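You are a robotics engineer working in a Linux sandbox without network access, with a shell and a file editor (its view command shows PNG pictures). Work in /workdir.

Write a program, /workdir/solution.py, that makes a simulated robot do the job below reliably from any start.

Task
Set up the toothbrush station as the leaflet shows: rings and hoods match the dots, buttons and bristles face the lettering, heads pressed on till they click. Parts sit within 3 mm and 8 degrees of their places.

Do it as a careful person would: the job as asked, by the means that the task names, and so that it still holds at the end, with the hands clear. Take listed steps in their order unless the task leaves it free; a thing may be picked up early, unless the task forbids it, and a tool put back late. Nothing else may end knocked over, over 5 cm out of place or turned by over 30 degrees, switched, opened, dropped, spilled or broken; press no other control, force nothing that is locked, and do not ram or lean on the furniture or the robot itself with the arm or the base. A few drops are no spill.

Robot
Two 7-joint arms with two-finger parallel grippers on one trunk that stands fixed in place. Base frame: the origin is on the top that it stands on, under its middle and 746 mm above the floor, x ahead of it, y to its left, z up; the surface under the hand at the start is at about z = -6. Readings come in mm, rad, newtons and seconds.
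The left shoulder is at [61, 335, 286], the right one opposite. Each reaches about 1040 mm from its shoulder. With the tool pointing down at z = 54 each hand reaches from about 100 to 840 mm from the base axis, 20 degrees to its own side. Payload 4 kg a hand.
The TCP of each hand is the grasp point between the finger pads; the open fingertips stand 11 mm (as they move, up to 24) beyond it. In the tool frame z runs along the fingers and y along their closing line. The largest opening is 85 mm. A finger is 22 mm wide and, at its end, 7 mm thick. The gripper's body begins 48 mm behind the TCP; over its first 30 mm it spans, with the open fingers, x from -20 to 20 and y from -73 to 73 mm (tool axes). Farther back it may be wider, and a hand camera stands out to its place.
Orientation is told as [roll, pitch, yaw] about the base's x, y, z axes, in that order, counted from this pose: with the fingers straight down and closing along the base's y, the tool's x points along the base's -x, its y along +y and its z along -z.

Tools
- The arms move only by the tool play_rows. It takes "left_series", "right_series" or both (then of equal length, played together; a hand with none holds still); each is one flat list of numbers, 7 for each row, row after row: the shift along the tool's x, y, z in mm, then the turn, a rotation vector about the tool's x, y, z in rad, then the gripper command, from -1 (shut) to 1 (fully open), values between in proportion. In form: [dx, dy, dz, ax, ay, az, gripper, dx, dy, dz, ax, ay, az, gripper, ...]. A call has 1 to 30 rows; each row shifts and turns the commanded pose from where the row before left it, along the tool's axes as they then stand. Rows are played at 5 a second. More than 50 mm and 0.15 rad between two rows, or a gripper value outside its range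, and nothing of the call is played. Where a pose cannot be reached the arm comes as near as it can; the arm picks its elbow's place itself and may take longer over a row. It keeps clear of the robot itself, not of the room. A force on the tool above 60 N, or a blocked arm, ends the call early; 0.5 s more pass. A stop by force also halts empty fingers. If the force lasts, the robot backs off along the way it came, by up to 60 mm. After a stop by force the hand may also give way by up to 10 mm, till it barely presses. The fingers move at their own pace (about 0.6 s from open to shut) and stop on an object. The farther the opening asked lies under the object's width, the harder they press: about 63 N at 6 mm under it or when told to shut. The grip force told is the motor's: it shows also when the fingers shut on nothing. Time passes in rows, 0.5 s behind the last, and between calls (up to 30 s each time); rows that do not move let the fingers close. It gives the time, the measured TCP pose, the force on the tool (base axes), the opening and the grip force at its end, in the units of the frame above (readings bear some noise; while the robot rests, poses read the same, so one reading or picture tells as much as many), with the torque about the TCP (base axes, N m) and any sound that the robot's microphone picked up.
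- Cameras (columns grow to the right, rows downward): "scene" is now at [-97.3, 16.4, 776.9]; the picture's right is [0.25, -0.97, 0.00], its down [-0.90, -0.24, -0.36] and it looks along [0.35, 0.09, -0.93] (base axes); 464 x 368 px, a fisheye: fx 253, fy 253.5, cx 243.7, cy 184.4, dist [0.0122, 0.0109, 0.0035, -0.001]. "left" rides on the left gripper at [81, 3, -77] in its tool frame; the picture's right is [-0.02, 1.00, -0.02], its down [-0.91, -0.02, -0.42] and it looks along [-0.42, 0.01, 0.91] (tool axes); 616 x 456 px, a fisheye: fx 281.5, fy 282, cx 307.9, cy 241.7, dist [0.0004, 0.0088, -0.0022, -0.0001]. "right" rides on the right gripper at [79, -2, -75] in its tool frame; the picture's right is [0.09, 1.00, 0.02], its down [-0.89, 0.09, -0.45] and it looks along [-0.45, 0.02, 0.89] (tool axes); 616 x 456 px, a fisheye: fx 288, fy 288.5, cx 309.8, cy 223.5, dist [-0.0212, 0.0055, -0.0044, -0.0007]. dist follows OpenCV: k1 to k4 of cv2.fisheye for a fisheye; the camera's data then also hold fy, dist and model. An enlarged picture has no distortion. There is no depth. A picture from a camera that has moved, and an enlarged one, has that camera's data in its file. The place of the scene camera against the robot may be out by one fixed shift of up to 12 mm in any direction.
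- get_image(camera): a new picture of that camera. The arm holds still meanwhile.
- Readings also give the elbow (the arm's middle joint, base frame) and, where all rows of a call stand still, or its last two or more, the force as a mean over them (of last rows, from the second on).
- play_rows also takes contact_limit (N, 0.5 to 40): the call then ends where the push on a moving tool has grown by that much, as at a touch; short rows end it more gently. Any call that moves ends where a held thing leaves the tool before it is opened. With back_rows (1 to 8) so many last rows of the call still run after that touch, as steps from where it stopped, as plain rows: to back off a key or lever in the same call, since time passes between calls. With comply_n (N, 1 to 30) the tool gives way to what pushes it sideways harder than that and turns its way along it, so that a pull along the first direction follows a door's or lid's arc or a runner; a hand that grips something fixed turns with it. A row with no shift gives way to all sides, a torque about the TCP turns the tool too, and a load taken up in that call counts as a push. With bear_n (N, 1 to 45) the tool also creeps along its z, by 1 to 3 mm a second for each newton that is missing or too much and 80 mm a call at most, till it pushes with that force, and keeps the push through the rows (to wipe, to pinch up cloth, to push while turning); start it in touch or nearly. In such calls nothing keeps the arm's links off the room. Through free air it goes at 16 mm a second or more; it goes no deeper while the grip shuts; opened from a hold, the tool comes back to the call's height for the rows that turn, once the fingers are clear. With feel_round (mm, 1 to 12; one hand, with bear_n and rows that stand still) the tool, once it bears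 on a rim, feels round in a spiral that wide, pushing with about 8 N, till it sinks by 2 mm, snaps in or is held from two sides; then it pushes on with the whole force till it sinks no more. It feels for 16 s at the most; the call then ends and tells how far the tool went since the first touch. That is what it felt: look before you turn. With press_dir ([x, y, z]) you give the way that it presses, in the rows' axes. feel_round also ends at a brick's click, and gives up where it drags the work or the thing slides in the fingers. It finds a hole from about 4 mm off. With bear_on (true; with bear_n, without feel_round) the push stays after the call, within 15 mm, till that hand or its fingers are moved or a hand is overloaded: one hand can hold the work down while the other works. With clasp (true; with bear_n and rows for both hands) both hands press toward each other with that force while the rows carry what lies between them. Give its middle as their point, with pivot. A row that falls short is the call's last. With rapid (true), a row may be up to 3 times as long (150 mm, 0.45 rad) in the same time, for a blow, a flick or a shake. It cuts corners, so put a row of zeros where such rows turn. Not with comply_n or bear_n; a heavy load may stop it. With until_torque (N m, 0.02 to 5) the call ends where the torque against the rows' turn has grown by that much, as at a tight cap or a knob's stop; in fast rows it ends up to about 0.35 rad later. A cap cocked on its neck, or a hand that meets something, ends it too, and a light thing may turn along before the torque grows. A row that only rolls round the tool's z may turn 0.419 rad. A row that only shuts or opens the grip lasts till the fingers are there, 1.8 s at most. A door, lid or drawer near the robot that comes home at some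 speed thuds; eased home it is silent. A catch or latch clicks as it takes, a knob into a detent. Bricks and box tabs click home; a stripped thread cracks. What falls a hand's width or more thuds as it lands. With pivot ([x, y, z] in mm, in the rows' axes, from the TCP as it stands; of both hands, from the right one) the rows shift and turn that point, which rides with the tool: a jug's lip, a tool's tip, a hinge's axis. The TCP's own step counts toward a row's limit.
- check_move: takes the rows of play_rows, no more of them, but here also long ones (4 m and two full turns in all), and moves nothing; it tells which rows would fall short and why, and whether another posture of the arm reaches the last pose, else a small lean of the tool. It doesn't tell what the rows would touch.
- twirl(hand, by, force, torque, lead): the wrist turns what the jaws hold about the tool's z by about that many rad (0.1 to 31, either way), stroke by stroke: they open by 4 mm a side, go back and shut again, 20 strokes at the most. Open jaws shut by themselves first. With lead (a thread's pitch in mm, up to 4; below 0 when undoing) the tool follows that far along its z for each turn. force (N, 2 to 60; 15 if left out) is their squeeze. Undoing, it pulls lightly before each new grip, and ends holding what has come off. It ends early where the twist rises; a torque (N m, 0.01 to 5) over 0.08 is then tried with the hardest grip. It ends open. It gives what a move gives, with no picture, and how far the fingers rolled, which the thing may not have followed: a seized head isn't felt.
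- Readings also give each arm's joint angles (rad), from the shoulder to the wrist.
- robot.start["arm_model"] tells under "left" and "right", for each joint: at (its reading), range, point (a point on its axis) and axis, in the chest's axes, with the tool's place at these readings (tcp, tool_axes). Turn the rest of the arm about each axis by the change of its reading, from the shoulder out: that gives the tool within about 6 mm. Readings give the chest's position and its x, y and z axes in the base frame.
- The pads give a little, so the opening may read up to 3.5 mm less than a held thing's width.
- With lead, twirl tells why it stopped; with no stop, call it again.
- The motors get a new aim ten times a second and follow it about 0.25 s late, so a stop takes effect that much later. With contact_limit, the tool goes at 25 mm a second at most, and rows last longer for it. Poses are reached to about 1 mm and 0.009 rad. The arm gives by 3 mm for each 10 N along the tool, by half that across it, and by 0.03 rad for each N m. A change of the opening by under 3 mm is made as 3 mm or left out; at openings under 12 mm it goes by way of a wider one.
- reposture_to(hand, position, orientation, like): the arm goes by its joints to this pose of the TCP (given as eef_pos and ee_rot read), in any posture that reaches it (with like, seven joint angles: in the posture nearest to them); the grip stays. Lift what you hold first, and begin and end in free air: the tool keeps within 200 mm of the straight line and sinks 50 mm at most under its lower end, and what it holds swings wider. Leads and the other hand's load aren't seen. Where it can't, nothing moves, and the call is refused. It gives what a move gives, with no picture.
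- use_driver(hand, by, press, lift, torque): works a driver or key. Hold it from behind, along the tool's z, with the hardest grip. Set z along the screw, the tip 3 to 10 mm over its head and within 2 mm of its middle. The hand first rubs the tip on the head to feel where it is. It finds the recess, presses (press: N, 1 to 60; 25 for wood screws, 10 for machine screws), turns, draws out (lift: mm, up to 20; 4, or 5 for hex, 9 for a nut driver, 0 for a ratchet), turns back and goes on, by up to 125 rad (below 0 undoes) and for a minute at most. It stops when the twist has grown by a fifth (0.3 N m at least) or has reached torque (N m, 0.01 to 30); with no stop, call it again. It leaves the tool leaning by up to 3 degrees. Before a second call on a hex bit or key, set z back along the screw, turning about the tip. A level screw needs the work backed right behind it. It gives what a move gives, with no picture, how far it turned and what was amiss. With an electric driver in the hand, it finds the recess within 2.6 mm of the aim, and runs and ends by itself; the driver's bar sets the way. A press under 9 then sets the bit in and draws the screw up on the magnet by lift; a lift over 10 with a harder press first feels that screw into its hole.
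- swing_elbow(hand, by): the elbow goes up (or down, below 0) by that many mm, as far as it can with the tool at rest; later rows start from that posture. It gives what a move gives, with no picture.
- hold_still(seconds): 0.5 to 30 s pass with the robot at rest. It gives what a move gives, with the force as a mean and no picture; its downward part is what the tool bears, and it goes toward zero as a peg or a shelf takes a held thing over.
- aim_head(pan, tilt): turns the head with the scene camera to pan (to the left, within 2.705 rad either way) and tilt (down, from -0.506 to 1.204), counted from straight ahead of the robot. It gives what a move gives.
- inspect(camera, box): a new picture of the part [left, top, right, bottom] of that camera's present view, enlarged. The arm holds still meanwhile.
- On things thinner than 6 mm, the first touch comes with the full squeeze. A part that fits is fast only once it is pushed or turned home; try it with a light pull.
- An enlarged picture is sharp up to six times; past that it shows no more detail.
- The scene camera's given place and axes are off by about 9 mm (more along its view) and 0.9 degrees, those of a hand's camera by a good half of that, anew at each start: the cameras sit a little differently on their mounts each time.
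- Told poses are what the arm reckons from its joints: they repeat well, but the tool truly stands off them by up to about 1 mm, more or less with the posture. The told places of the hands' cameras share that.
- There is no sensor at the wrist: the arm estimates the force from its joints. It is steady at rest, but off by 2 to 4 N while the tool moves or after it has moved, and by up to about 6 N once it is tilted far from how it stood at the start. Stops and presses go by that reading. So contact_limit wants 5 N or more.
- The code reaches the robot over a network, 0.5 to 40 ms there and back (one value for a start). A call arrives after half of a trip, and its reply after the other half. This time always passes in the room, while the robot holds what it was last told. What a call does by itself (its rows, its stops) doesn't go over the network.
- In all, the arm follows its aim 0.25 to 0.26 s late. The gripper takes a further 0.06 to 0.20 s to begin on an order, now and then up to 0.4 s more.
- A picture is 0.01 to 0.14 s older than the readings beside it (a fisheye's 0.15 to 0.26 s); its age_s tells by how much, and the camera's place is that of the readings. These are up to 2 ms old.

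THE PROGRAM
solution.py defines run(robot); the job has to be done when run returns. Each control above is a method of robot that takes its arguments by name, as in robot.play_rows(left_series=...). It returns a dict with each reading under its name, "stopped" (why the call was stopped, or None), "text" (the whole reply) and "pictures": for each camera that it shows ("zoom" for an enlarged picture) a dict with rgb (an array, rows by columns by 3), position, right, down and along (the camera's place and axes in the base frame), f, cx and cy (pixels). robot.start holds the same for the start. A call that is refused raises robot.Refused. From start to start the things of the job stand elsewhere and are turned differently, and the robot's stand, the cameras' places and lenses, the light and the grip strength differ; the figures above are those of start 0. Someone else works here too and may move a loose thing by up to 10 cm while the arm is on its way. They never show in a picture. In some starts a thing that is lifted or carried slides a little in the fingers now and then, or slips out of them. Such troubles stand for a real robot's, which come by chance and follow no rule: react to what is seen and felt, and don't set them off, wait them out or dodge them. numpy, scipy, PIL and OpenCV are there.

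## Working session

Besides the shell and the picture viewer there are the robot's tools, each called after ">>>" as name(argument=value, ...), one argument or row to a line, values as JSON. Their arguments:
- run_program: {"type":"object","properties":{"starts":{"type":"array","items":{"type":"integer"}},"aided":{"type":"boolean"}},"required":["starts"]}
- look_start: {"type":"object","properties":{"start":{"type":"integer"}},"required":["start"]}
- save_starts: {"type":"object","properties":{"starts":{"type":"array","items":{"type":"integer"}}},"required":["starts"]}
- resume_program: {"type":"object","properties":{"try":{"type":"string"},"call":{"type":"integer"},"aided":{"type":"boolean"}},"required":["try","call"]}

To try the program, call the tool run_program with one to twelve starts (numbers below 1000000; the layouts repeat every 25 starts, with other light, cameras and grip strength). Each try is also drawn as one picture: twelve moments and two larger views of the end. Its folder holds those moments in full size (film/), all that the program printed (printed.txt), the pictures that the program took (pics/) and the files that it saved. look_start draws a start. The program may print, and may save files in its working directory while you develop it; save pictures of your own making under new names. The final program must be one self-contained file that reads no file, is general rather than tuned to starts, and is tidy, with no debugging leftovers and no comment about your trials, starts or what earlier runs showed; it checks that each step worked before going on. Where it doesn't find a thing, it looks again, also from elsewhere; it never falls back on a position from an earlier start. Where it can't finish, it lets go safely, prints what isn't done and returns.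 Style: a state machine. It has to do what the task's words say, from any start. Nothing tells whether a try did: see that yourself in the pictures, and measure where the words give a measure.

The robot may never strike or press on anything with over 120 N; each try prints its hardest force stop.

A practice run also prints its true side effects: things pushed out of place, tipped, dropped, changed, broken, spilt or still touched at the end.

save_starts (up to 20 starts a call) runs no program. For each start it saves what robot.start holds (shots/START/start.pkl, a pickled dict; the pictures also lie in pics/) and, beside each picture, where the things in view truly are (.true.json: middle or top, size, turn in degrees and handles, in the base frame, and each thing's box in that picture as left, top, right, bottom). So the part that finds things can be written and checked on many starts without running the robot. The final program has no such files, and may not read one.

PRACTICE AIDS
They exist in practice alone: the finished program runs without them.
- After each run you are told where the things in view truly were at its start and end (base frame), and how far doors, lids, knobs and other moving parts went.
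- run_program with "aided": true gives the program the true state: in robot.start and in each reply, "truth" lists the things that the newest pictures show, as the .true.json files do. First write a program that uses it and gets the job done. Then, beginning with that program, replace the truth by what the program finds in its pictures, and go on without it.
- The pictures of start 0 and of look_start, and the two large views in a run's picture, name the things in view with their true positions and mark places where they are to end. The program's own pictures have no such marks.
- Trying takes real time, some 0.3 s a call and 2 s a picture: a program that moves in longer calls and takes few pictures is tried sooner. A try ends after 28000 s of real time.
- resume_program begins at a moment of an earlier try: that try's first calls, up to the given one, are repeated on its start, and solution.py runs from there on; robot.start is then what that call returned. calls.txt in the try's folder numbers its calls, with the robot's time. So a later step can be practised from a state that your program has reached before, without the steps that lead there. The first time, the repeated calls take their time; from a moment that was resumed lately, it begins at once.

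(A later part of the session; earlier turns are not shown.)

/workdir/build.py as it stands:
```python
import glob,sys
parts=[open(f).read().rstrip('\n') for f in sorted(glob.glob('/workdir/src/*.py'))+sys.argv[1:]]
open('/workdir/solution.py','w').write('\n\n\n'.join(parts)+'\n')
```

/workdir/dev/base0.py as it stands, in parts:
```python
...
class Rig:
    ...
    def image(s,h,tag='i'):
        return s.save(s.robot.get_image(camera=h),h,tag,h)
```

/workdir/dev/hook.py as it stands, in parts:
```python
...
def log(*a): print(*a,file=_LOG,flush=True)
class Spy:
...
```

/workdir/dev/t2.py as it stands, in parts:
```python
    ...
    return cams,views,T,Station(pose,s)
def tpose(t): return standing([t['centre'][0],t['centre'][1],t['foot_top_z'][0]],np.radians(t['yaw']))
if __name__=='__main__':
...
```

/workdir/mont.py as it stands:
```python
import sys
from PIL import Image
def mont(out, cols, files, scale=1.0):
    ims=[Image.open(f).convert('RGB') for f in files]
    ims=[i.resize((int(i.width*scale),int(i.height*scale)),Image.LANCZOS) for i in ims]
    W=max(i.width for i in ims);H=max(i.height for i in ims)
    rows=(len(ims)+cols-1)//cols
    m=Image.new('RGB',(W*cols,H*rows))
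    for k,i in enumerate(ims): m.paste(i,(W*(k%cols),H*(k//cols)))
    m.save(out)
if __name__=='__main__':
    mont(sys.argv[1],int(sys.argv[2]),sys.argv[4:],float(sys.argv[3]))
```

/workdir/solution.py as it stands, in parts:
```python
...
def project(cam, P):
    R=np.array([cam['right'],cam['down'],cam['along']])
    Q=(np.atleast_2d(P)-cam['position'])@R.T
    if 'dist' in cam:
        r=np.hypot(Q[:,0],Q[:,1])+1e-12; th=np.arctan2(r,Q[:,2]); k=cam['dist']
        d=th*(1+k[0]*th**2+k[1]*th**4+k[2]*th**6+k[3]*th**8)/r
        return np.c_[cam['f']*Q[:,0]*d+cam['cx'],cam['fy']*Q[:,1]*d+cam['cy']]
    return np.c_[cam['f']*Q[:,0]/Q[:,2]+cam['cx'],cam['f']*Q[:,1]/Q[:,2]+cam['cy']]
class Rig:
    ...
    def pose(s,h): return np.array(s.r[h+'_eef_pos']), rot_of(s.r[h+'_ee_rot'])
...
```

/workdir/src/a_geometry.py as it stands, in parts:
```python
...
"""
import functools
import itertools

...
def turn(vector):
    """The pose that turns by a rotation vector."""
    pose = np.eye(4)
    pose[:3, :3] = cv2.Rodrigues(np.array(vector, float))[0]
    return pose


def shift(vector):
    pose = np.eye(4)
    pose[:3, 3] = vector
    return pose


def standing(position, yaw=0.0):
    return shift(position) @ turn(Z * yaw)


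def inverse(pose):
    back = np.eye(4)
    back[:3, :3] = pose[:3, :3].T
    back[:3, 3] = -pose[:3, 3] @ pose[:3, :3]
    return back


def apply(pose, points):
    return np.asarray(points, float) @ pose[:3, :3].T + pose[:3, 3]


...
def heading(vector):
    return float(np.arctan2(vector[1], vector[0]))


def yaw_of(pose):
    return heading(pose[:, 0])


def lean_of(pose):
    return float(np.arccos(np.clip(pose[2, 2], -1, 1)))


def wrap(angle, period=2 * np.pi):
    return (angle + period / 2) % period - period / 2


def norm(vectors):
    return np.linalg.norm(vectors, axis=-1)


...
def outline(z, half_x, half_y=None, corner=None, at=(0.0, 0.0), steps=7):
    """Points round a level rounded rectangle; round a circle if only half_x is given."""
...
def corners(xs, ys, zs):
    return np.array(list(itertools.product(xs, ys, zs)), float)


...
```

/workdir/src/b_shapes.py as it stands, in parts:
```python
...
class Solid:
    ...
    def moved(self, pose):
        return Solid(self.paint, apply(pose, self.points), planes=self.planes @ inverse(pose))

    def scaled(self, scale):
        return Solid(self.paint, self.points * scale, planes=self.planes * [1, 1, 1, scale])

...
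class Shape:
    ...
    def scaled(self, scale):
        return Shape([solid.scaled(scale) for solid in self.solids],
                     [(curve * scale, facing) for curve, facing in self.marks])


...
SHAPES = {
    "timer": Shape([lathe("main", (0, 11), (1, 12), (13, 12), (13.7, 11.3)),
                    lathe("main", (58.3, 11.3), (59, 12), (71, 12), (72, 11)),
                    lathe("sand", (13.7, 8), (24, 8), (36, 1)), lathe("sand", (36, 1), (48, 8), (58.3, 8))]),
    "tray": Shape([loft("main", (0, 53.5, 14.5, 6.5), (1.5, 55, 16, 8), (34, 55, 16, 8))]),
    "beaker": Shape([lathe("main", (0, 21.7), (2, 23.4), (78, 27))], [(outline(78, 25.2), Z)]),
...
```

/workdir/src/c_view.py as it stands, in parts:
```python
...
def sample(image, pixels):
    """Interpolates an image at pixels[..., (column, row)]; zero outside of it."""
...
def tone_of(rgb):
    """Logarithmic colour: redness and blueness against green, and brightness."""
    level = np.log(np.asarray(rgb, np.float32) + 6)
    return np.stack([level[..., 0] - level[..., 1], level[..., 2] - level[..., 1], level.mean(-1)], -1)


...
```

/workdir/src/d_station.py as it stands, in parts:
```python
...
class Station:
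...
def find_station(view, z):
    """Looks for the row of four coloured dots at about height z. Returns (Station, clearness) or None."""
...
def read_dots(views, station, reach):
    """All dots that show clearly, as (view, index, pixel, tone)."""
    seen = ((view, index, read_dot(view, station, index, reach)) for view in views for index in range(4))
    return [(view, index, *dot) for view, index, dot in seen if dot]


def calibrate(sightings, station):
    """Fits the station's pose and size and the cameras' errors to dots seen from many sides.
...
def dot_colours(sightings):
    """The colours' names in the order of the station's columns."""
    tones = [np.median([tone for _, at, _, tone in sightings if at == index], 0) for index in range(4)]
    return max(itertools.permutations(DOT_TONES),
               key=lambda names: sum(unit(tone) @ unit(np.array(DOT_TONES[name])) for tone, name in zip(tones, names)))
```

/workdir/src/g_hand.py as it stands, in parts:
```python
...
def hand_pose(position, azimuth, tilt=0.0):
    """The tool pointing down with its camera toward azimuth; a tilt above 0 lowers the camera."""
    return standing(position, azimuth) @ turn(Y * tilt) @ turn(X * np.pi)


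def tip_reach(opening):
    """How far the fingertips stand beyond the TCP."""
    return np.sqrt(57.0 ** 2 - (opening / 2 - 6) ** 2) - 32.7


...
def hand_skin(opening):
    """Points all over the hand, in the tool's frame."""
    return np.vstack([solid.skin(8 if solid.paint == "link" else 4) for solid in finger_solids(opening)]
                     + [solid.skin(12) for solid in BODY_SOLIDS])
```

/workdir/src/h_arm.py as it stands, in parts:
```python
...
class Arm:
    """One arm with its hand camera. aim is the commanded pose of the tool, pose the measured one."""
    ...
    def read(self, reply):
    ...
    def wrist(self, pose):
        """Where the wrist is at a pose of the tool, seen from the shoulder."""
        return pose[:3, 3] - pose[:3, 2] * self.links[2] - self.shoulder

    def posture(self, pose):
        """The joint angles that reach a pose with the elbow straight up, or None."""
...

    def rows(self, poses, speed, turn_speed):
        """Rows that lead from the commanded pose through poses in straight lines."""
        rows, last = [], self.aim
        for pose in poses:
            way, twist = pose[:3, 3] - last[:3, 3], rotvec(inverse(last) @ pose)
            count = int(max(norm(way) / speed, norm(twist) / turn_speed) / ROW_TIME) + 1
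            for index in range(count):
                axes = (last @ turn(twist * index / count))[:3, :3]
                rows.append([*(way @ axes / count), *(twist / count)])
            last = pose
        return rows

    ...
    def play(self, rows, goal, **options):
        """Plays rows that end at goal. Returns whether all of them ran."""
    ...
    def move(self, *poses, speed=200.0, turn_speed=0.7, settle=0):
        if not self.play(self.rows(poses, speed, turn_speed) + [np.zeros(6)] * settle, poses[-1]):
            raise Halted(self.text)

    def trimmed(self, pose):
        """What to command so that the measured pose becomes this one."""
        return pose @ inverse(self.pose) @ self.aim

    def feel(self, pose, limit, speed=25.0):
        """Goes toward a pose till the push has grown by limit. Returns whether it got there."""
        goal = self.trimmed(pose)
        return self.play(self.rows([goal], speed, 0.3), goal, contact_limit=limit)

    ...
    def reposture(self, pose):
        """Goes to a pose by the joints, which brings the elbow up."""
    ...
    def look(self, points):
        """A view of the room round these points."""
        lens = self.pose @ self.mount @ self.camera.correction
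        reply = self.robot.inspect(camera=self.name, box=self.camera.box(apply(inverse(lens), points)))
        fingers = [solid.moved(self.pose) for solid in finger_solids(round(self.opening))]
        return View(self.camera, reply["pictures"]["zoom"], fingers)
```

```bash
cd /workdir && cat > src/i_plan.py <<'E'
# ---------------------------------------------------------------- choosing a grasp

TRAVEL_Z = 350.0
TILTS = (0.0, -0.25, 0.25, -0.5, 0.5, -0.65, 0.65, -0.8, 0.8)
QUARTER = np.pi / 2

Grip = collections.namedtuple("Grip", "azimuth width point cost")
Move = collections.namedtuple("Move", "cost arm part spin grasp goal width opening")

SYMMETRY = {"timer": 24, "beaker": 24, "ring": 24, "tray": 2, "hood": 2, "handle": 1, "head": 1}
GRIPS = {
    "timer": [Grip(0, 24, (0, 0, 65), 0)],
    "beaker": [Grip(0, 53.5, (0, 0, 66), 0)],
    "ring": [Grip(0, 21.4, (0, 0, 4.4), 0)],
    "tray": [Grip(0, 32, (0, 0, 38), 0)],
    "hood": [Grip(0, 22.5, (0, 0, 17), 0), Grip(QUARTER, 19.3, (0, 0, 17), 0)],
    "handle": [Grip(quarters * QUARTER, (29, 26)[quarters % 2] - narrowing, (0, 0, z), cost)
               for z, narrowing, cost in ((108, 0, 0), (119, 0.8, 1), (129, 2.2, 2)) for quarters in range(4)],
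    "head": [Grip(side * QUARTER, 11.5, (0, 0, 63), 0) for side in (-1, 1)]
            + [Grip(azimuth, 15.5, (0, -4.25, 63), 4) for azimuth in (0, np.pi)],
}


class Prism:
    """The upright block with rounded corners that holds some points and all below them.

    berth is the room to be left round it for being known only roughly."""

    def __init__(self, points, berth=0.0):
        flat = points[:, :2].astype(np.float32)
        centre, size, angle = cv2.minAreaRect(flat)
        spare = max(size[0] * size[1] - cv2.contourArea(cv2.convexHull(flat)), 0)
        self.centre = np.array(centre)
        self.axes = turn(Z * np.radians(angle))[:2, :2]
        self.corner = min(np.sqrt(spare / (4 - np.pi)), min(size) / 2)
        self.core = np.array(size) / 2 - self.corner
        self.top = points[:, 2].max()
        self.berth = berth

    def beside(self, points):
        offsets = np.abs((points[..., :2] - self.centre) @ self.axes) - self.core
        return norm(np.maximum(offsets, 0)) - self.corner - self.berth

    def gap(self, points):
        """The least room between the block and points; heights are known well and count double."""
        above = 2 * (points[:, 2] - self.top) - self.berth
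        low = above < 30
        return np.maximum(self.beside(points[low]), above[low]).min(initial=30.0)


def crowding(points, prisms):
    """The cost of coming so near to things; infinite at a touch."""
    low, high = points[:, :2].min(0), points[:, :2].max(0)
    cost = 0.0
    for prism in prisms:
        if norm(prism.centre - np.clip(prism.centre, low, high)) < norm(prism.core) + prism.corner + prism.berth + 15:
            gap = prism.gap(points)
            if gap < 1.5:
                return np.inf
            cost += (max(14 - gap, 0) / 7) ** 2
    return cost


def at_height(pose, z):
    return shift(Z * (z - pose[2, 3])) @ pose


def strain(arm, pose):
    """The cost of an arm's posture at a pose, to which it comes straight down; infinite out of reach."""
    postures = [arm.posture(at_height(pose, z)) for z in np.linspace(pose[2, 3], TRAVEL_Z, 4)]
    if any(posture is None for posture in postures):
        return np.inf
    _, _, _, bend, twist, _, roll = np.array(postures).T
    if np.ptp(roll) > 2:
        return np.inf
    return (4 * max(bend.max() - 2.3, 0) + 2 * max(0.9 - bend.min(), 0) + 2 * max(np.abs(roll).max() - 2.2, 0)
            + max(np.abs(twist).max() - 1.0, 0) + norm(arm.wrist(pose)) / 500)


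def spins(kind):
    return [turn(Z * 2 * np.pi * index / SYMMETRY[kind]) for index in range(SYMMETRY[kind])]


def cheapest(options, extra):
    """The (cost, option) that is least once extra(option) is added to the costs, or (inf, None)."""
    best = np.inf, None
    for cost, option in sorted(options, key=lambda entry: entry[0]):
        if cost >= best[0]:
            break
        best = min(best, (cost + extra(option), option), key=lambda entry: entry[0])
    return best


def plan_move(arm, part, goals, prisms, bound=np.inf):
    """The best Move by which an arm brings a part to one of the goal poses, or None."""
    best = None
    for tilt, grip in itertools.product(TILTS, GRIPS[part.kind]):
        cost = grip.cost + 3 * abs(tilt) + (tilt != 0)
        if cost >= bound:
            continue
        width = grip.width * part.scale
        shut = hand_skin(round(width))
        grasp = hand_pose(np.array(grip.point) * part.scale, grip.azimuth, tilt) @ shift(Z * (11 - tip_reach(width)))
        picks = []
        for spin in spins(part.kind):
            pick = part.pose @ spin @ grasp
            if abs(pick[2, 1]) > 0.3 or pick[2, 2] > -0.55:
                continue
            pick = shift(Z * max(part.points()[:, 2].min() + 2 - apply(pick, shut)[:, 2].min(), 0)) @ pick
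            reach = strain(arm, pick) + 10 * abs(pick[2, 1])
            picks += [(reach + extra, (spin, pick, round(width + room))) for room, extra in ((14, 0), (7, 0.7))]
        pick_cost, choice = cheapest(picks, lambda option: crowding(apply(option[1], hand_skin(option[2])), prisms))
        if cost + pick_cost >= bound:
            continue
        spin, pick, opening = choice
        grasp = inverse(part.pose @ spin) @ pick
        places = []
        for goal in goals:
            place = goal @ grasp
            reach = strain(arm, place)
            if reach < np.inf and abs(place[2, 1]) < 0.3 and place[2, 2] < -0.55:
                places.append((reach + 0.3 * abs(arm.posture(place)[6] - arm.posture(pick)[6]), goal))
        place_cost, goal = cheapest(places, lambda pose: crowding(apply(pose @ grasp, hand_skin(round(width + 7))), prisms))
        if cost + pick_cost + place_cost < bound:
            bound = cost + pick_cost + place_cost
            best = Move(bound, arm, part, spin, grasp, goal, width, opening)
    return best
E
python - <<'E'
p='/workdir/src/a_geometry.py'; s=open(p).read()
s=s.replace("import functools\n","import collections\nimport functools\n"); open(p,'w').write(s)
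p='/workdir/src/h_arm.py'; s=open(p).read()
s=s.replace('''    def rows(self''','''    def reached(self, posture):
        """The tool's pose at a posture with the elbow straight up."""
        pan, lift, _, bend, twist, nod, roll = posture
        upper, fore, tool = (shift(Z * length) for length in self.links)
        return (standing(self.shoulder, pan) @ turn(Y * lift) @ upper @ turn(Y * bend) @ fore
                @ turn(Z * twist) @ turn(Y * nod) @ tool @ turn(Z * (roll + np.pi)))

    def arc(self, start, goal):
        """Poses on a level way from start to goal that keeps every joint in its range."""
        first, last = self.posture(start), self.posture(goal)
        if first is None or last is None:
            return [goal]
        shares = np.linspace(0, 1, int(np.abs(last - first).max() / 0.25) + 2)[1:]
        return [at_height(self.reached(first + share * (last - first)), start[2, 3] + share * (goal - start)[2, 3])
                for share in shares]

    def rows(self''',1); open(p,'w').write(s)
p='/workdir/src/b_shapes.py'; s=open(p).read()
s+='''

class Thing:
    """A part or a piece of the surroundings, where it is believed to be."""

    def __init__(self, kind, scale, pose, colour=None):
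        self.kind = kind
        self.scale = scale
        self.pose = pose
        self.colour = colour
        self.shape = SHAPES[kind].scaled(scale)

    def __str__(self):
        return f"{self.colour} {self.kind}" if self.colour else self.kind

    @property
    def middle(self):
        return apply(self.pose, self.shape.middle)

    def point(self, nominal):
        return apply(self.pose, np.asarray(nominal, float) * self.scale)

    def points(self):
        return apply(self.pose, self.shape.points)

    def solids(self):
        return [solid.moved(self.pose) for solid in self.shape.solids]
'''
open(p,'w').write(s)
E
cat > dev/e5.py <<'E'
def ball(c,r): return np.array(c)+r*np.vstack([np.eye(3),-np.eye(3),corners((-.58,.58),(-.58,.58),(-.58,.58))])
def run(robot):
    robot=Spy(robot); t0=time.time()
    try: run2(robot)
    except Exception:
        import traceback; print(traceback.format_exc()[-900:]); log(traceback.format_exc())
    print('wall',time.time()-t0)
def run2(robot):
    arms=[Arm(robot,h) for h in('left','right')]; T={}
    for a in arms: a.move(at_height(a.aim,400))
    robot.aim_head(pan=0.0,tilt=1.05)
    for a in arms: a.reposture(hand_pose((260,a.side*335,400),0))
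    ST={}; st=None
    def tp(t): return standing([t['centre'][0],t['centre'][1],t['foot_top_z'][0]],np.radians(t['yaw']))@shift((0,1.75*('head' in t['name']),0))
    def park(a): 
        p=hand_pose((260,st.pose[1,3]+a.side*400,400),0)
        if norm(a.aim[:3,3]-p[:3,3])>5: a.reposture(p)
    for a in arms:
        V=[]; a.tag='cal'
        if st is None:
            a.move(*a.arc(a.aim,hand_pose((220,0,350),0,-0.42)),settle=2); V.append(a.look(ball((280,-50,25),250)))
            st=find_station(V[0],28)[0]; park(arms[1])
        C=st.point(DOTS.mean(0))
        for az,tilt,d in((-a.side*2.6,-0.1,330),(-a.side*1.57,0.25,380),(-a.side*1.57,-0.2,200),(-a.side*0.2,-0.42,210),(a.side*1.2,-0.1,330)):
            P=hand_pose((0,0,0),az,tilt); L=P@a.mount; P=shift(C-L[:3,2]*d-L[:3,3])@P
            a.move(*a.arc(a.aim,P),settle=2); V.append(a.look(ball(C,115)))
        s=Station(st.pose,st.scale)
        for r in(20,5): S=read_dots(V,s,r); e=calibrate(S,s)
        log('CAL',len(S),e,s.pose[:3,3],s.scale); ST[a.name]=st=s; cols=dot_colours(S)
        top=st.point([(x,-2,34) for x in(-50,0,50)])
        a.camera.white=np.median(np.vstack([tone_of(sample(v.rgb,v.project(top))) for v in V]),0)
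        a.move(at_height(a.aim,350)); park(a)
    pickle.dump({k:(s.pose,s.scale) for k,s in ST.items()},open('st.pkl','wb'))
    s=np.mean([x.scale for x in ST.values()]); parts=[]
    def add(tr):
        for t in tr:
            w=t['name'].split(); th=Thing(w[-1],s,tp(t),w[0] if w[-1] in('ring','hood') else None)
            if not any(p.kind==th.kind and norm(p.middle-th.middle)<5 for p in parts): parts.append(th)
    robot.get_image(camera='scene'); add(robot.truth); add(robot.start['truth'])
    for a in arms:
        for x in(150,330):
            for y in(-100,100): a.look(ball((x,a.aim[1,3]+y,0),140)); add(robot.truth)
    log([str(p) for p in parts])
    H=sorted([p for p in parts if p.kind=='handle'],key=lambda p:p.middle[1])
    rack=standing(np.mean([h.pose[:3,3] for h in H],0)-Z*5.5,heading(H[-1].middle-H[0].middle))
    fixed=[Prism(apply(rack,corners((-120,120),(-30,30),[25])),2),Prism(st.point(corners((-170,170),(-62,62),[34]))),Prism(outline(45,48),8),Prism(corners((-75,45),(-30,30),[110]),10),Prism(corners((-90,15),(-15,15),[800]),15)]
    fixed+=[Prism(outline(340,55,at=a.shoulder[:2]),5) for a in arms]+[Prism(st.point(corners((-260,260),(150+z*0.3,330),[z+50]))) for z in range(0,250,50)]
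    seats=[('timer',None,(72,-37,14)),('tray',None,(-30,-37,10))]+[('beaker',None,(x,0,10)) for x in(135,-135)]+[('handle',None,(x,28,8)) for x in COLUMNS[::-1]]
    for k,z in(('ring',128),('head',137),('hood',187)): seats+=[(k,c if k!='head' else None,(x,28-4.25*(k=='hood'),z)) for c,x in zip(cols,COLUMNS)]
    done=[]; hz=8
    for kind,col,pos in seats:
        pos=np.array(pos,float)+Z*hz*(kind in('ring','head','hood'))
        best=None; t=time.time()
        for p in parts:
            if p.kind==kind and p.colour==col and p not in done:
                for a in arms:
                    o=arms[a is arms[0]]
                    pr=fixed+[Prism(so.points) for q in parts if q is not p and not(kind=='hood' and q.kind=='head' and norm((q.middle-st.point(pos))[:2])<12) for so in q.solids()]+[Prism(outline(800,100,at=(260,st.pose[1,3]+o.side*400)))]
                    g=ST[a.name].pose@shift(pos*s)
                    best=plan_move(a,p,[g@sp for sp in spins(kind)],pr,best.cost if best else np.inf) or best
        if not best: log('NO PLAN',kind,col); continue
        m=best; a=m.arm; p=m.part; park(arms[a is arms[0]])
        pick=p.pose@m.spin@m.grasp
        log('==',p,a.name,'cost %.1f'%m.cost,'tilt %.2f'%(np.pi-lean_of(pick)),'w',m.width,m.opening,'grasp',m.grasp[:3,3],'plan %.1fs'%(time.time()-t))
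        a.reposture(at_height(pick,TRAVEL_Z)); a.asked=m.opening
        up=p.points()[:,2].max()+8-apply(pick,hand_skin(m.opening))[:,2].min()
        a.move(shift(Z*up)@pick,settle=2); a.tag=kind+'_pre'; a.look(ball(p.middle,norm(np.ptp(p.shape.points,axis=0))/2+8))
        c=[tp(t) for t in robot.truth if t['name'].endswith(str(p))]; c=min(c,key=lambda c:norm(c[:3,3]-p.pose[:3,3]))
        log('moved',c[:3,3]-p.pose[:3,3]); p.pose=c; pick=p.pose@m.spin@m.grasp
        if not a.feel(pick,8): log('BLOCKED')
        a.grip(m.width-{'beaker':5,'head':11,'handle':8}.get(kind,4)); a.move(a.aim,settle=2); a.tag=kind+'_grip'; a.look(ball(p.middle,norm(np.ptp(p.shape.points,axis=0))/2+8))
        if kind=='handle':
            tw=-wrap(yaw_of(p.pose)-yaw_of(rack),QUARTER); rel=wrap(yaw_of(p.pose)-yaw_of(rack),np.pi)
            if abs(rel)<1.15: tw=-rel
            log('twist',np.degrees(rel),np.degrees(tw))
            pv=shift(p.pose[:3,3]); s0=a.aim
            a.move(*[pv@turn(Z*tw*f)@inverse(pv)@s0 for f in(.33,.66,1)],turn_speed=0.4,settle=2)
            a.tag='twisted'; a.look(ball(rack[:3,3],140))
            a.move(shift(Z*35)@a.aim,speed=25,settle=2); a.tag='raised'; a.look(ball(rack[:3,3],140)); log([(t['centre'],t['yaw'],t['tilt']) for t in robot.truth if 'handle' in t['name']])
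        else: a.move(shift(Z*20)@a.aim,speed=50)
        place=m.goal@m.grasp; entry={'ring':36,'head':26,'hood':28}.get(kind,34-pos[2])*s
        a.move(at_height(a.aim,TRAVEL_Z)); a.move(*a.arc(a.aim,at_height(place,TRAVEL_Z)))
        a.move(shift(Z*(entry+25))@place,settle=2); a.tag=kind+'_hover'; a.look(ball(m.goal[:3,3]+Z*entry,60))
        held=a.pose@inverse(m.grasp); log('held',apply(held,p.shape.middle),[(t['centre'],t['yaw'],t['tilt']) for t in robot.truth if t['name'].endswith(str(p)) and norm(np.array(t['centre'])-apply(held,p.shape.middle))<40])
        a.move(a.trimmed(shift(Z*(entry+6))@place),speed=50); log('err',(a.pose-place)[:3,3],(a.aim-place)[:3,3])
        a.feel(shift(Z*-6)@place,8); log('contact',(a.pose-place)[:3,3])
        if kind=='head':
            for f in(15,30,44):
                a.play([np.zeros(6)]*6,a.aim,bear_n=f); a.aim=a.pose; log('bear',f,(a.pose-place)[:3,3])
        a.move(a.aim,settle=2); a.tag=kind+'_in'; a.look(ball(m.goal[:3,3]+Z*entry,50))
        a.grip(m.width+7); p.pose=m.goal; done.append(p)
        a.move(shift(Z*(up+5))@a.aim,speed=80,settle=2); a.tag=kind+'_after'; a.look(ball(p.middle,norm(np.ptp(p.shape.points,axis=0))/2+18))
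        for t in robot.truth:
            if t['name'].endswith(str(p)) and norm((np.array(t['centre'])-p.middle)[:2])<25:
                r=apply(inverse(ST[a.name].pose),tp(t)[:3,3])/s; log('RESULT',p,r,pos,'yaw %.1f'%(t['yaw']-np.degrees(yaw_of(st.pose))),t['tilt'])
                if kind=='handle' and r[2]<20: hz=r[2]
        a.move(at_height(a.aim,TRAVEL_Z))
    for a in arms: park(a)
    a=arms[1]; C=st.point((0,28,150)); a.tag='final'
    for az,tilt,d in((0.9,0.3,260),(2.6,-0.1,300)):
        P=hand_pose((0,0,0),az,tilt); L=P@a.mount; P=shift(C-L[:3,2]*d-L[:3,3])@P
        a.reposture(at_height(P,350)); a.look(ball(C,130))
    park(a)
E
python build.py dev/hook.py dev/e5.py; python -c "import ast;ast.parse(open('/workdir/solution.py').read())"
```

```text
(no output)
```

>>> run_program(
  starts=[2,7],
  aided=true,
)

```text
start 2: the program ran to its end; ended at 3 s after 2 calls; force stops 0; side effects: none; picture: runs/008_start2/film.png
truly, at the start (base frame, mm): toothbrush handle middle [304.0, 289.0, 74.0], turned 81.0 degrees; red ring middle [331.0, -489.0, -6.0], turned -156.0 degrees; red hood middle [204.0, -540.0, 4.0], turned 17.0 degrees; toothbrush handle middle [293.0, 236.0, 74.0], turned 137.0 degrees; yellow ring middle [411.0, -443.0, -6.0], turned 136.0 degrees; yellow hood middle [74.0, -473.0, 4.0], turned -148.0 degrees; toothbrush handle middle [282.0, 183.0, 74.0], turned -90.0 degrees; green ring middle [195.0, -445.0, 4.0], turned 46.0 degrees; green hood middle [188.0, -486.0, 14.0], turned 91.0 degrees; toothbrush handle middle [271.0, 130.0, 74.0], turned -153.0 degrees; blue ring middle [361.0, -181.0, -6.0], turned -76.0 degrees; blue hood middle [356.0, -272.0, 4.0], turned -108.0 degrees; rinsing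 beaker middle [431.0, 212.0, 28.0], turned 45.0 degrees; rinsing beaker middle [402.0, 94.0, 28.0], turned 86.0 degrees; floss tray middle [334.0, -402.0, 7.0], turned -109.0 degrees; sand timer middle [115.0, 122.0, 25.0], turned 36.0 degrees
truly, at the end (base frame, mm): toothbrush handle middle [304.0, 289.0, 74.0], turned 81.0 degrees; red ring middle [331.0, -489.0, -6.0], turned -156.0 degrees; red hood middle [204.0, -540.0, 4.0], turned 17.0 degrees; toothbrush handle middle [293.0, 236.0, 74.0], turned 137.0 degrees; yellow ring middle [411.0, -443.0, -6.0], turned 136.0 degrees; yellow hood middle [74.0, -473.0, 4.0], turned -148.0 degrees; toothbrush handle middle [282.0, 183.0, 74.0], turned -90.0 degrees; green ring middle [195.0, -445.0, 4.0], turned 46.0 degrees; green hood middle [188.0, -486.0, 14.0], turned 91.0 degrees; toothbrush handle middle [271.0, 130.0, 74.0], turned -153.0 degrees; blue ring middle [361.0, -181.0, -6.0], turned -76.0 degrees; blue hood middle [356.0, -272.0, 4.0], turned -108.0 degrees; rinsing beaker middle [431.0, 212.0, 28.0], turned 45.0 degrees; rinsing beaker middle [402.0, 94.0, 28.0], turned 86.0 degrees; floss tray middle [334.0, -402.0, 7.0], turned -109.0 degrees; sand timer middle [115.0, 122.0, 25.0], turned 36.0 degrees
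.9, 400.0]
left_ee_rot: [0.0, 0.0, 0.0]
left_ft_force: [0.1, -0.1, -0.7]
left_ft_torque: [-0.04, -0.03, 0.16]
left_opening: 85.1
left_gripper_force: 0.2
left_joint angles: [0.742, 0.3, -0.035, 1.201, 0.01, 1.639, 2.368]
left_elbow: [154.9, 249.9, 688.0]
right_eef_pos: [487.3, -476.7, 393.7]
right_ee_rot: [0.0, 0.003, 0.0]
right_ft_force: [1.5, 0.1, 1.1]
right_ft_torque: [-0.07, 0.17, -0.01]
right_opening: 85.1
right_gripper_force: 0.0
right_joint angles: [0.209, 0.407, 0.901, 1.192, -0.316, 1.684, -2.529]
right_elbow: [228.9, -302.2, 669.9]
right joints allow a turn about the tool's z of: [0.873, -5.934]
the right wrist leant on something, up to 24 N
chest position: [0.1, -0.1, 285.7]
chest axes: [[1.0, 0.0, 0.0], [0.0, 1.0, 0.0], [0.0, 0.0, 1.0]]
head pan, tilt: [-0.23, 1.201]
stops so far: 1
stopped in row 3 (right hand): the arm was blocked; the commanded pose is now the measured one

wall 1.2909996509552002

start 7: the program ran to its end; ended at 139 s after 73 calls; force stops 1, the hardest at 130 N; side effects: none; picture: runs/008_start7/film.png
truly, at the start (base frame, mm): toothbrush handle middle [207.0, 356.0, 77.0], turned -80.0 degrees; red ring middle [168.0, -504.0, -3.0], turned 94.0 degrees; red hood middle [486.0, -283.0, 7.0], turned -158.0 degrees; toothbrush handle middle [198.0, 302.0, 77.0], turned 130.0 degrees; yellow ring middle [364.0, -180.0, -3.0], turned 23.0 degrees; yellow hood middle [414.0, -297.0, 7.0], turned -5.0 degrees; toothbrush handle middle [190.0, 248.0, 77.0], turned 108.0 degrees; green ring middle [319.0, -581.0, -3.0], turned -66.0 degrees; green hood middle [473.0, -433.0, 7.0], turned -84.0 degrees; toothbrush handle middle [181.0, 194.0, 77.0], turned -114.0 degrees; blue ring middle [253.0, -510.0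, -3.0], turned 107.0 degrees; blue hood middle [170.0, -377.0, 7.0], turned -11.0 degrees; rinsing beaker middle [342.0, 362.0, 31.0], turned -20.0 degrees; rinsing beaker middle [385.0, 283.0, 31.0], turned -42.0 degrees; floss tray middle [55.0, -156.0, 9.0], turned 32.0 degrees; sand timer middle [40.0, 124.0, 28.0], turned 94.0 degrees
truly, at the end (base frame, mm): toothbrush handle middle [207.0, 356.0, 77.0], turned -80.0 degrees; red ring middle [168.0, -504.0, -3.0], turned 94.0 degrees; red hood middle [486.0, -283.0, 7.0], turned -158.0 degrees; toothbrush handle middle [198.0, 302.0, 77.0], turned 130.0 degrees; yellow ring middle [364.0, -180.0, -3.0], turned 23.0 degrees; yellow hood middle [414.0, -297.0, 7.0], turned -5.0 degrees; toothbrush handle middle [190.0, 248.0, 77.0], turned 108.0 degrees; green ring middle [319.0, -581.0, -3.0], turned -66.0 degrees; green hood middle [473.0, -433.0, 7.0], turned -84.0 degrees; toothbrush handle middle [181.0, 194.0, 77.0], turned -114.0 degrees; blue ring middle [253.0, -510.0, -3.0], turned 107.0 degrees; blue hood middle [170.0, -377.0, 7.0], turned -11.0 degrees; rinsing beaker middle [342.0, 362.0, 31.0], turned -20.0 degrees; rinsing beaker middle [385.0, 283.0, 31.0], turned -42.0 degrees; floss tray middle [117.0, -228.0, 9.0], turned 33.0 degrees; sand timer middle [211.0, -120.0, 39.0], turned 62.0 degrees
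ft_force: [0.7, -0.7, 0.0]
left_ft_torque: [0.19, 0.14, 0.11]
left_opening: 27.2
left_gripper_force: 0.1
left_joint angles: [0.876, 0.634, -0.408, 2.054, 0.473, 0.545, -0.077]
left_elbow: [223.0, 144.1, 626.0]
right_eef_pos: [260.0, -448.3, 399.5]
right_ee_rot: [0.003, 0.003, -3.136]
right_ft_force: [-0.7, -0.4, 2.0]
right_ft_torque: [0.4, -0.05, -0.19]
right_opening: 30.8
right_gripper_force: 0.1
right_joint angles: [-0.501, -0.201, 0.028, 1.737, 0.007, 1.6, 0.534]
right_elbow: [-16.4, -294.9, 697.9]
left joints allow a turn about the tool's z of: [3.84, -4.363]
chest position: [-0.0, -0.1, 285.9]
chest axes: [[1.0, 0.0, 0.0], [0.0, 1.0, 0.0], [0.0, 0.0, 1.0]]
head pan, tilt: [0.002, 1.049]
stops so far: 1, the hardest at 130 N
stopped in row 5 (left hand): the force on the tool passed its limit at 130 N (the readings are from after the stop); the commanded pose is now the measured one

wall 86.4224841594696
```

```bash
cd /workdir && grep -v "look #" runs/008_start7/log.txt | cut -c1-230 | tail -42; python mont.py pics/a.png 3 1.1 shots/2/pics/*scene.png runs/008_start2/film/$(ls runs/008_start2/film | tail -1) runs/008_start2/film/$(ls runs/008_start2/film | head -1) ; ls runs/008_start2/film
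```

```text
   #64 124.8 play 10  l [55.2, -155.8, 55.2] [-0.002, -0.002, -2.58] F [1.4, -0.1, 0.2] Tz 0.14 o 45.2 0.0 q [1.6, 0.7, -0.0, 1.7, 0.0, 0.7, -2.1]  
moved [ 56. -66.   0.]
   #66 128.9 play 18 {'contact_limit': 8} l [111.6, -222.7, 42.9] [0.002, 0.002, -2.564] F [0.7, 0.5, -0.3] Tz 0.14 o 45.2 0.0 q [1.5, 0.9, -0.0, 1.4, 0.0, 0.8, -2.1]  
   #67 129.8 play 1  l [111.5, -222.7, 42.9] [0.002, 0.002, -2.564] F [0.6, 0.6, -0.3] Tz 0.14 o 27.2 0.0 q [1.5, 0.9, -0.0, 1.4, 0.0, 0.8, -2.1]  
   #68 131.0 play 3  l [111.4, -222.7, 42.9] [0.002, 0.002, -2.564] F [0.6, 0.6, -0.3] Tz 0.16 o 27.2 0.1 q [1.5, 0.9, -0.0, 1.4, 0.0, 0.8, -2.1]  
   #70 132.1 play 3  l [111.2, -222.3, 63.5] [0.002, 0.002, -2.564] F [1.3, -0.6, -0.9] Tz -0.02 o 27.2 0.1 q [1.5, 0.8, -0.0, 1.4, 0.0, 0.9, -2.1]  
   #71 133.4 play 8  l [111.3, -222.7, 163.7] [0.002, 0.002, -2.566] F [1.3, -0.1, -1.1] Tz 0.1 o 27.2 0.0 q [1.5, 0.7, 0.0, 1.3, 0.0, 1.1, -2.1]  ['left hand out of reach, approached as far as the arm can: row 3 (row 3: the arm w
   #72 137.9 play 20  l [207.1, -19.8, 163.5] [0.0, 0.0, 1.591] F [0.1, 0.4, -0.4] Tz 0.08 o 27.2 0.0 q [0.7, 0.4, -0.6, 1.9, 0.3, 0.9, 0.1]  
   #73 139.4 play 9  l [207.7, -20.2, 49.3] [0.0, -0.002, 1.593] F [0.7, -0.7, 0.0] Tz 0.11 o 27.2 0.1 q [0.9, 0.6, -0.4, 2.1, 0.5, 0.5, -0.1] stopped in row 5 (left hand): the force on the tool passed its limit at 130 N (the read
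Traceback (most recent call last):
  File "solution.py", line 785, in run
    try: run2(robot)
         ~~~~^^^^^^^
  File "solution.py", line 864, in run2
    a.move(shift(Z*(entry+25))@place,settle=2); a.tag=kind+'_hover'; a.look(ball(m.goal[:3,3]+Z*entry,60))
    ~~~~~~^^^^^^^^^^^^^^^^^^^^^^^^^^^^^^^^^^^^
  File "solution.py", line 586, in move
    raise Halted(self.text)
<run_path>.Halted: t: 139.4
left_eef_pos: [207.7, -20.2, 49.3]
left_ee_rot: [0.0, -0.002, 1.593]
left_ft_force: [0.7, -0.7, 0.0]
left_ft_torque: [0.19, 0.14, 0.11]
left_opening: 27.2
left_gripper_force: 0.1
left_joint angles: [0.876, 0.634, -0.408, 2.054, 0.473, 0.545, -0.077]
left_elbow: [223.0, 144.1, 626.0]
right_eef_pos: [260.0, -448.3, 399.5]
right_ee_rot: [0.003, 0.003, -3.136]
right_ft_force: [-0.7, -0.4, 2.0]
right_ft_torque: [0.4, -0.05, -0.19]
right_opening: 30.8
right_gripper_force: 0.1
right_joint angles: [-0.501, -0.201, 0.028, 1.737, 0.007, 1.6, 0.534]
right_elbow: [-16.4, -294.9, 697.9]
left joints allow a turn about the tool's z of: [3.84, -4.363]
chest position: [-0.0, -0.1, 285.9]
chest axes: [[1.0, 0.0, 0.0], [0.0, 1.0, 0.0], [0.0, 0.0, 1.0]]
head pan, tilt: [0.002, 1.049]
stops so far: 1, the hardest at 130 N
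stopped in row 5 (left hand): the force on the tool passed its limit at 130 N (the readings are from after the stop); the commanded pose is now the measured one

00_0s.png
01_0s.png
02_0s.png
03_0s.png
04_0s.png
05_0s.png
06_3s.png
07_3s.png
08_3s.png
09_3s.png
10_3s.png
11_3s.png
```

View /workdir/runs/008_start7/film.png

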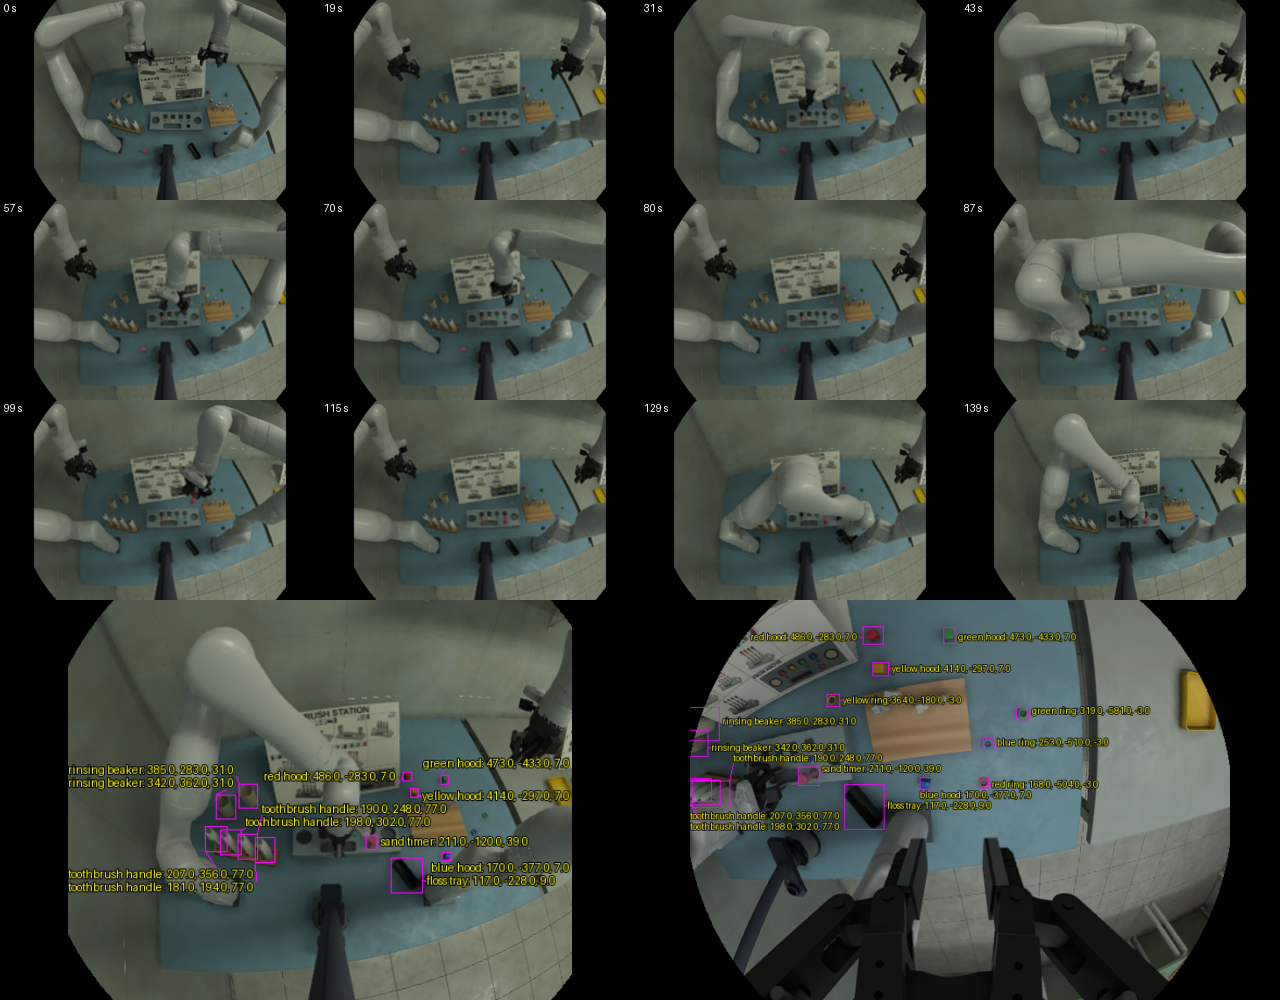

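View /workdir/pics/a.png

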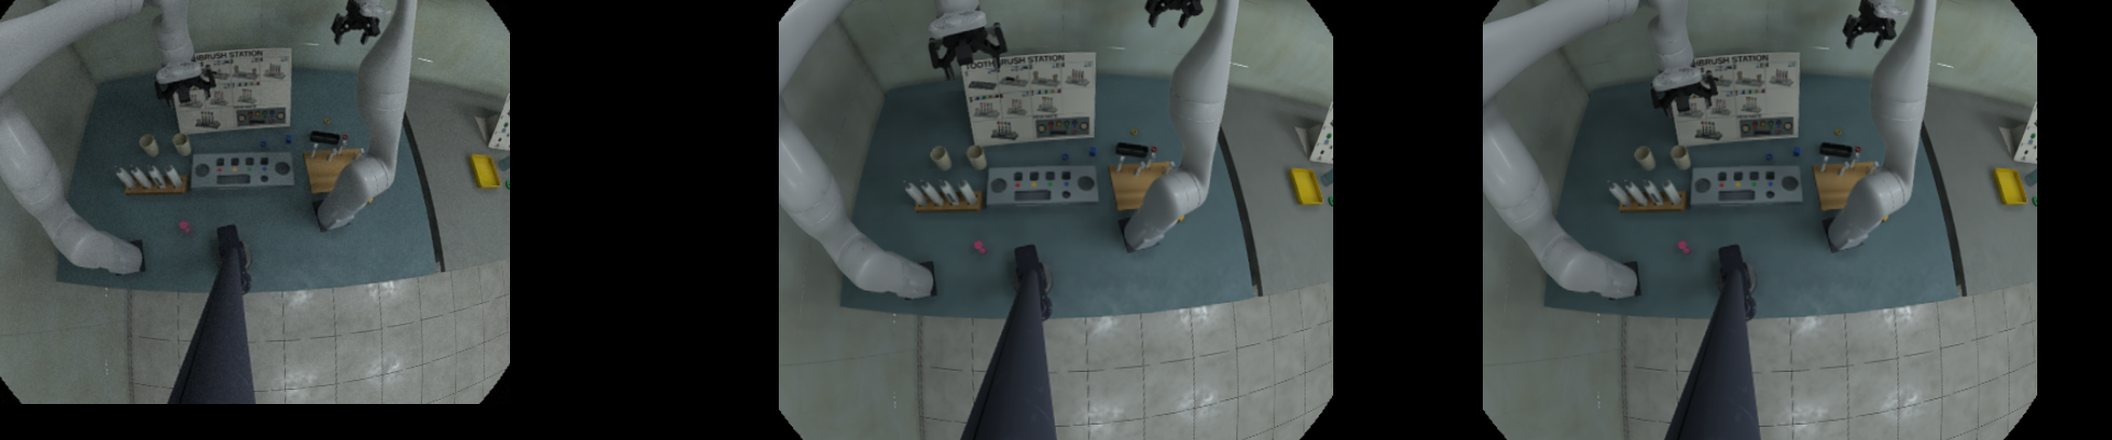

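```bash
cd /workdir && grep -v "look #" runs/008_start7/log.txt | grep -B24 "#64" | cut -c1-200; grep "#71" runs/008_start7/log.txt | cut -c140-; grep CAL runs/008_start7/log.txt; cat > dev/e6.py <<'E'
def run(robot):
    g=Rig(robot)
    for pan in(1.2,0,-1.2,2.6,-2.6):
        g.r=robot.aim_head(pan=pan,tilt=0.15); g.image('scene','pano')
E
cat dev/base0.py dev/e6.py > solution.py
```

```text
== timer right cost 2.0 tilt 0.00 w 23.35197865582191 37 grasp [ 0.    0.   76.26] plan 0.4s
   #42 86.6 repo 0  r [39.9, 123.6, 349.8] [-0.004, -0.006, -0.194] F [-0.8, -0.1, 0.5] Tz -0.1 o 85.2 0.0 q [1.6, 0.3, -0.1, 1.3, 0.0, 1.5, 1.3]  
   #43 89.0 play 9  r [40.1, 123.8, 93.4] [-0.004, -0.006, -0.194] F [-1.0, 0.2, 3.1] Tz 0.0 o 36.4 0.1 q [1.6, 0.6, -0.0, 1.8, 0.0, 0.8, 1.3]  
moved [0. 0. 0.]
   #45 90.5 play 5 {'contact_limit': 8} r [39.7, 124.0, 70.4] [0.005, 0.005, -0.194] F [-1.3, -0.1, 2.7] Tz 0.11 o 36.4 0.1 q [1.6, 0.6, -0.1, 1.8, 0.0, 0.7, 1.3]  
   #46 91.5 play 1  r [39.6, 124.1, 70.3] [0.007, 0.007, -0.194] F [-1.4, -0.1, 2.7] Tz 0.12 o 23.1 26.5 q [1.6, 0.6, -0.1, 1.8, 0.0, 0.7, 1.3]  
   #47 92.6 play 3  r [39.6, 124.0, 70.3] [0.007, 0.007, -0.194] F [-1.3, -0.2, 2.7] Tz 0.12 o 23.1 27.0 q [1.6, 0.6, -0.1, 1.8, 0.0, 0.7, 1.3]  
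   #49 93.7 play 3  r [40.2, 124.1, 90.0] [0.005, 0.007, -0.194] F [-1.6, 0.5, 0.6] Tz -0.04 o 23.1 26.2 q [1.6, 0.6, -0.1, 1.8, 0.0, 0.7, 1.3]  
   #50 96.4 play 7  r [40.4, 124.1, 349.4] [0.005, 0.005, -0.194] F [-1.1, -0.5, 1.8] Tz -0.14 o 23.1 26.8 q [1.6, 0.3, -0.1, 1.3, 0.0, 1.5, 1.3]  
   #51 99.5 play 9  r [211.4, -120.6, 350.3] [0.005, 0.0, -0.752] F [-0.1, -0.2, 1.8] Tz -0.2 o 23.1 25.9 q [1.1, -0.1, 0.2, 1.8, 0.0, 1.4, 1.4]  
   #52 101.6 play 8  r [211.5, -121.0, 126.8] [0.0, -0.002, -0.752] F [1.0, 0.1, 0.4] Tz 0.0 o 23.1 25.9 q [1.1, 0.2, 0.2, 2.4, -0.1, 0.6, 1.5]  
held [ 211.56 -121.06   85.57] [([212.0, -122.0, 84.0], 62.0, 1)]
   #54 102.6 play 2  r [210.9, -119.6, 106.8] [-0.002, -0.002, -0.752] F [-0.5, -1.3, 0.7] Tz 0.06 o 23.1 25.7 q [1.1, 0.3, 0.2, 2.4, -0.1, 0.5, 1.6]  
err [-0.11  0.52 25.08] [-0.49  0.88 24.85]
   #55 104.6 play 7 {'contact_limit': 8} r [210.8, -119.4, 82.0] [0.005, 0.005, -0.752] F [-2.2, -0.8, 1.9] Tz 0.04 o 23.1 26.3 q [1.1, 0.3, 0.2, 2.4, -0.2, 0.4, 1.6] stopped in row 7 (right hand): th
contact [-0.21  0.72  0.28]
   #56 105.7 play 3  r [210.8, -119.4, 82.0] [0.005, 0.005, -0.752] F [-2.1, -0.9, 1.6] Tz 0.06 o 23.1 26.2 q [1.1, 0.3, 0.2, 2.4, -0.2, 0.4, 1.6]  
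   #58 106.7 play 1  r [210.8, -119.4, 82.0] [0.005, 0.005, -0.752] F [-2.0, -0.9, 1.5] Tz 0.05 o 30.8 0.0 q [1.1, 0.3, 0.2, 2.4, -0.2, 0.4, 1.6]  
   #59 108.0 play 4  r [211.5, -119.2, 111.8] [0.005, 0.005, -0.752] F [-1.2, 0.1, 0.0] Tz 0.05 o 30.8 0.1 q [1.1, 0.2, 0.2, 2.4, -0.1, 0.5, 1.6]  
RESULT timer [ 71.88 -37.01  12.5 ] [ 72. -37.  14.] yaw 150.1 0
   #61 109.9 play 6  r [211.6, -119.1, 350.4] [0.007, 0.003, -0.752] F [-1.5, 1.4, 0.1] Tz 0.06 o 30.8 0.0 q [1.1, -0.1, 0.1, 1.8, 0.0, 1.4, 1.4]  
   #62 115.1 repo 0  r [259.9, -448.3, 399.6] [0.003, 0.003, -3.136] F [-0.9, -0.4, 2.3] Tz -0.17 o 30.8 0.0 q [-0.5, -0.2, 0.0, 1.7, 0.0, 1.6, 0.5]  
== tray left cost 3.4 tilt 0.00 w 31.135971541095877 45 grasp [ 0.    0.   49.47] plan 2.3s
   #63 122.2 repo 0  l [54.9, -155.7, 349.5] [-0.002, -0.002, -2.588] F [1.0, -0.5, -0.4] Tz 0.11 o 85.2 0.0 q [1.6, 0.4, -0.0, 1.2, 0.0, 1.5, -2.1]  
   #64 124.8 play 10  l [55.2, -155.8, 55.2] [-0.002, -0.002, -2.58] F [1.4, -0.1, 0.2] Tz 0.14 o 45.2 0.0 q [1.6, 0.7, -0.0, 1.7, 0.0, 0.7, -2.1]  
 -2.1]  ['left hand out of reach, approached as far as the arm can: row 3 (row 3: the arm would meet the other arm; short by 7.0 mm and 0.0 rad)']
CAL 23 0.13352775981236592 [243.71 -47.63  -7.8 ] 0.9762700189065525
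CAL 20 0.1729358620156058 [244.65 -48.9   -8.16] 0.9697282024119397
```

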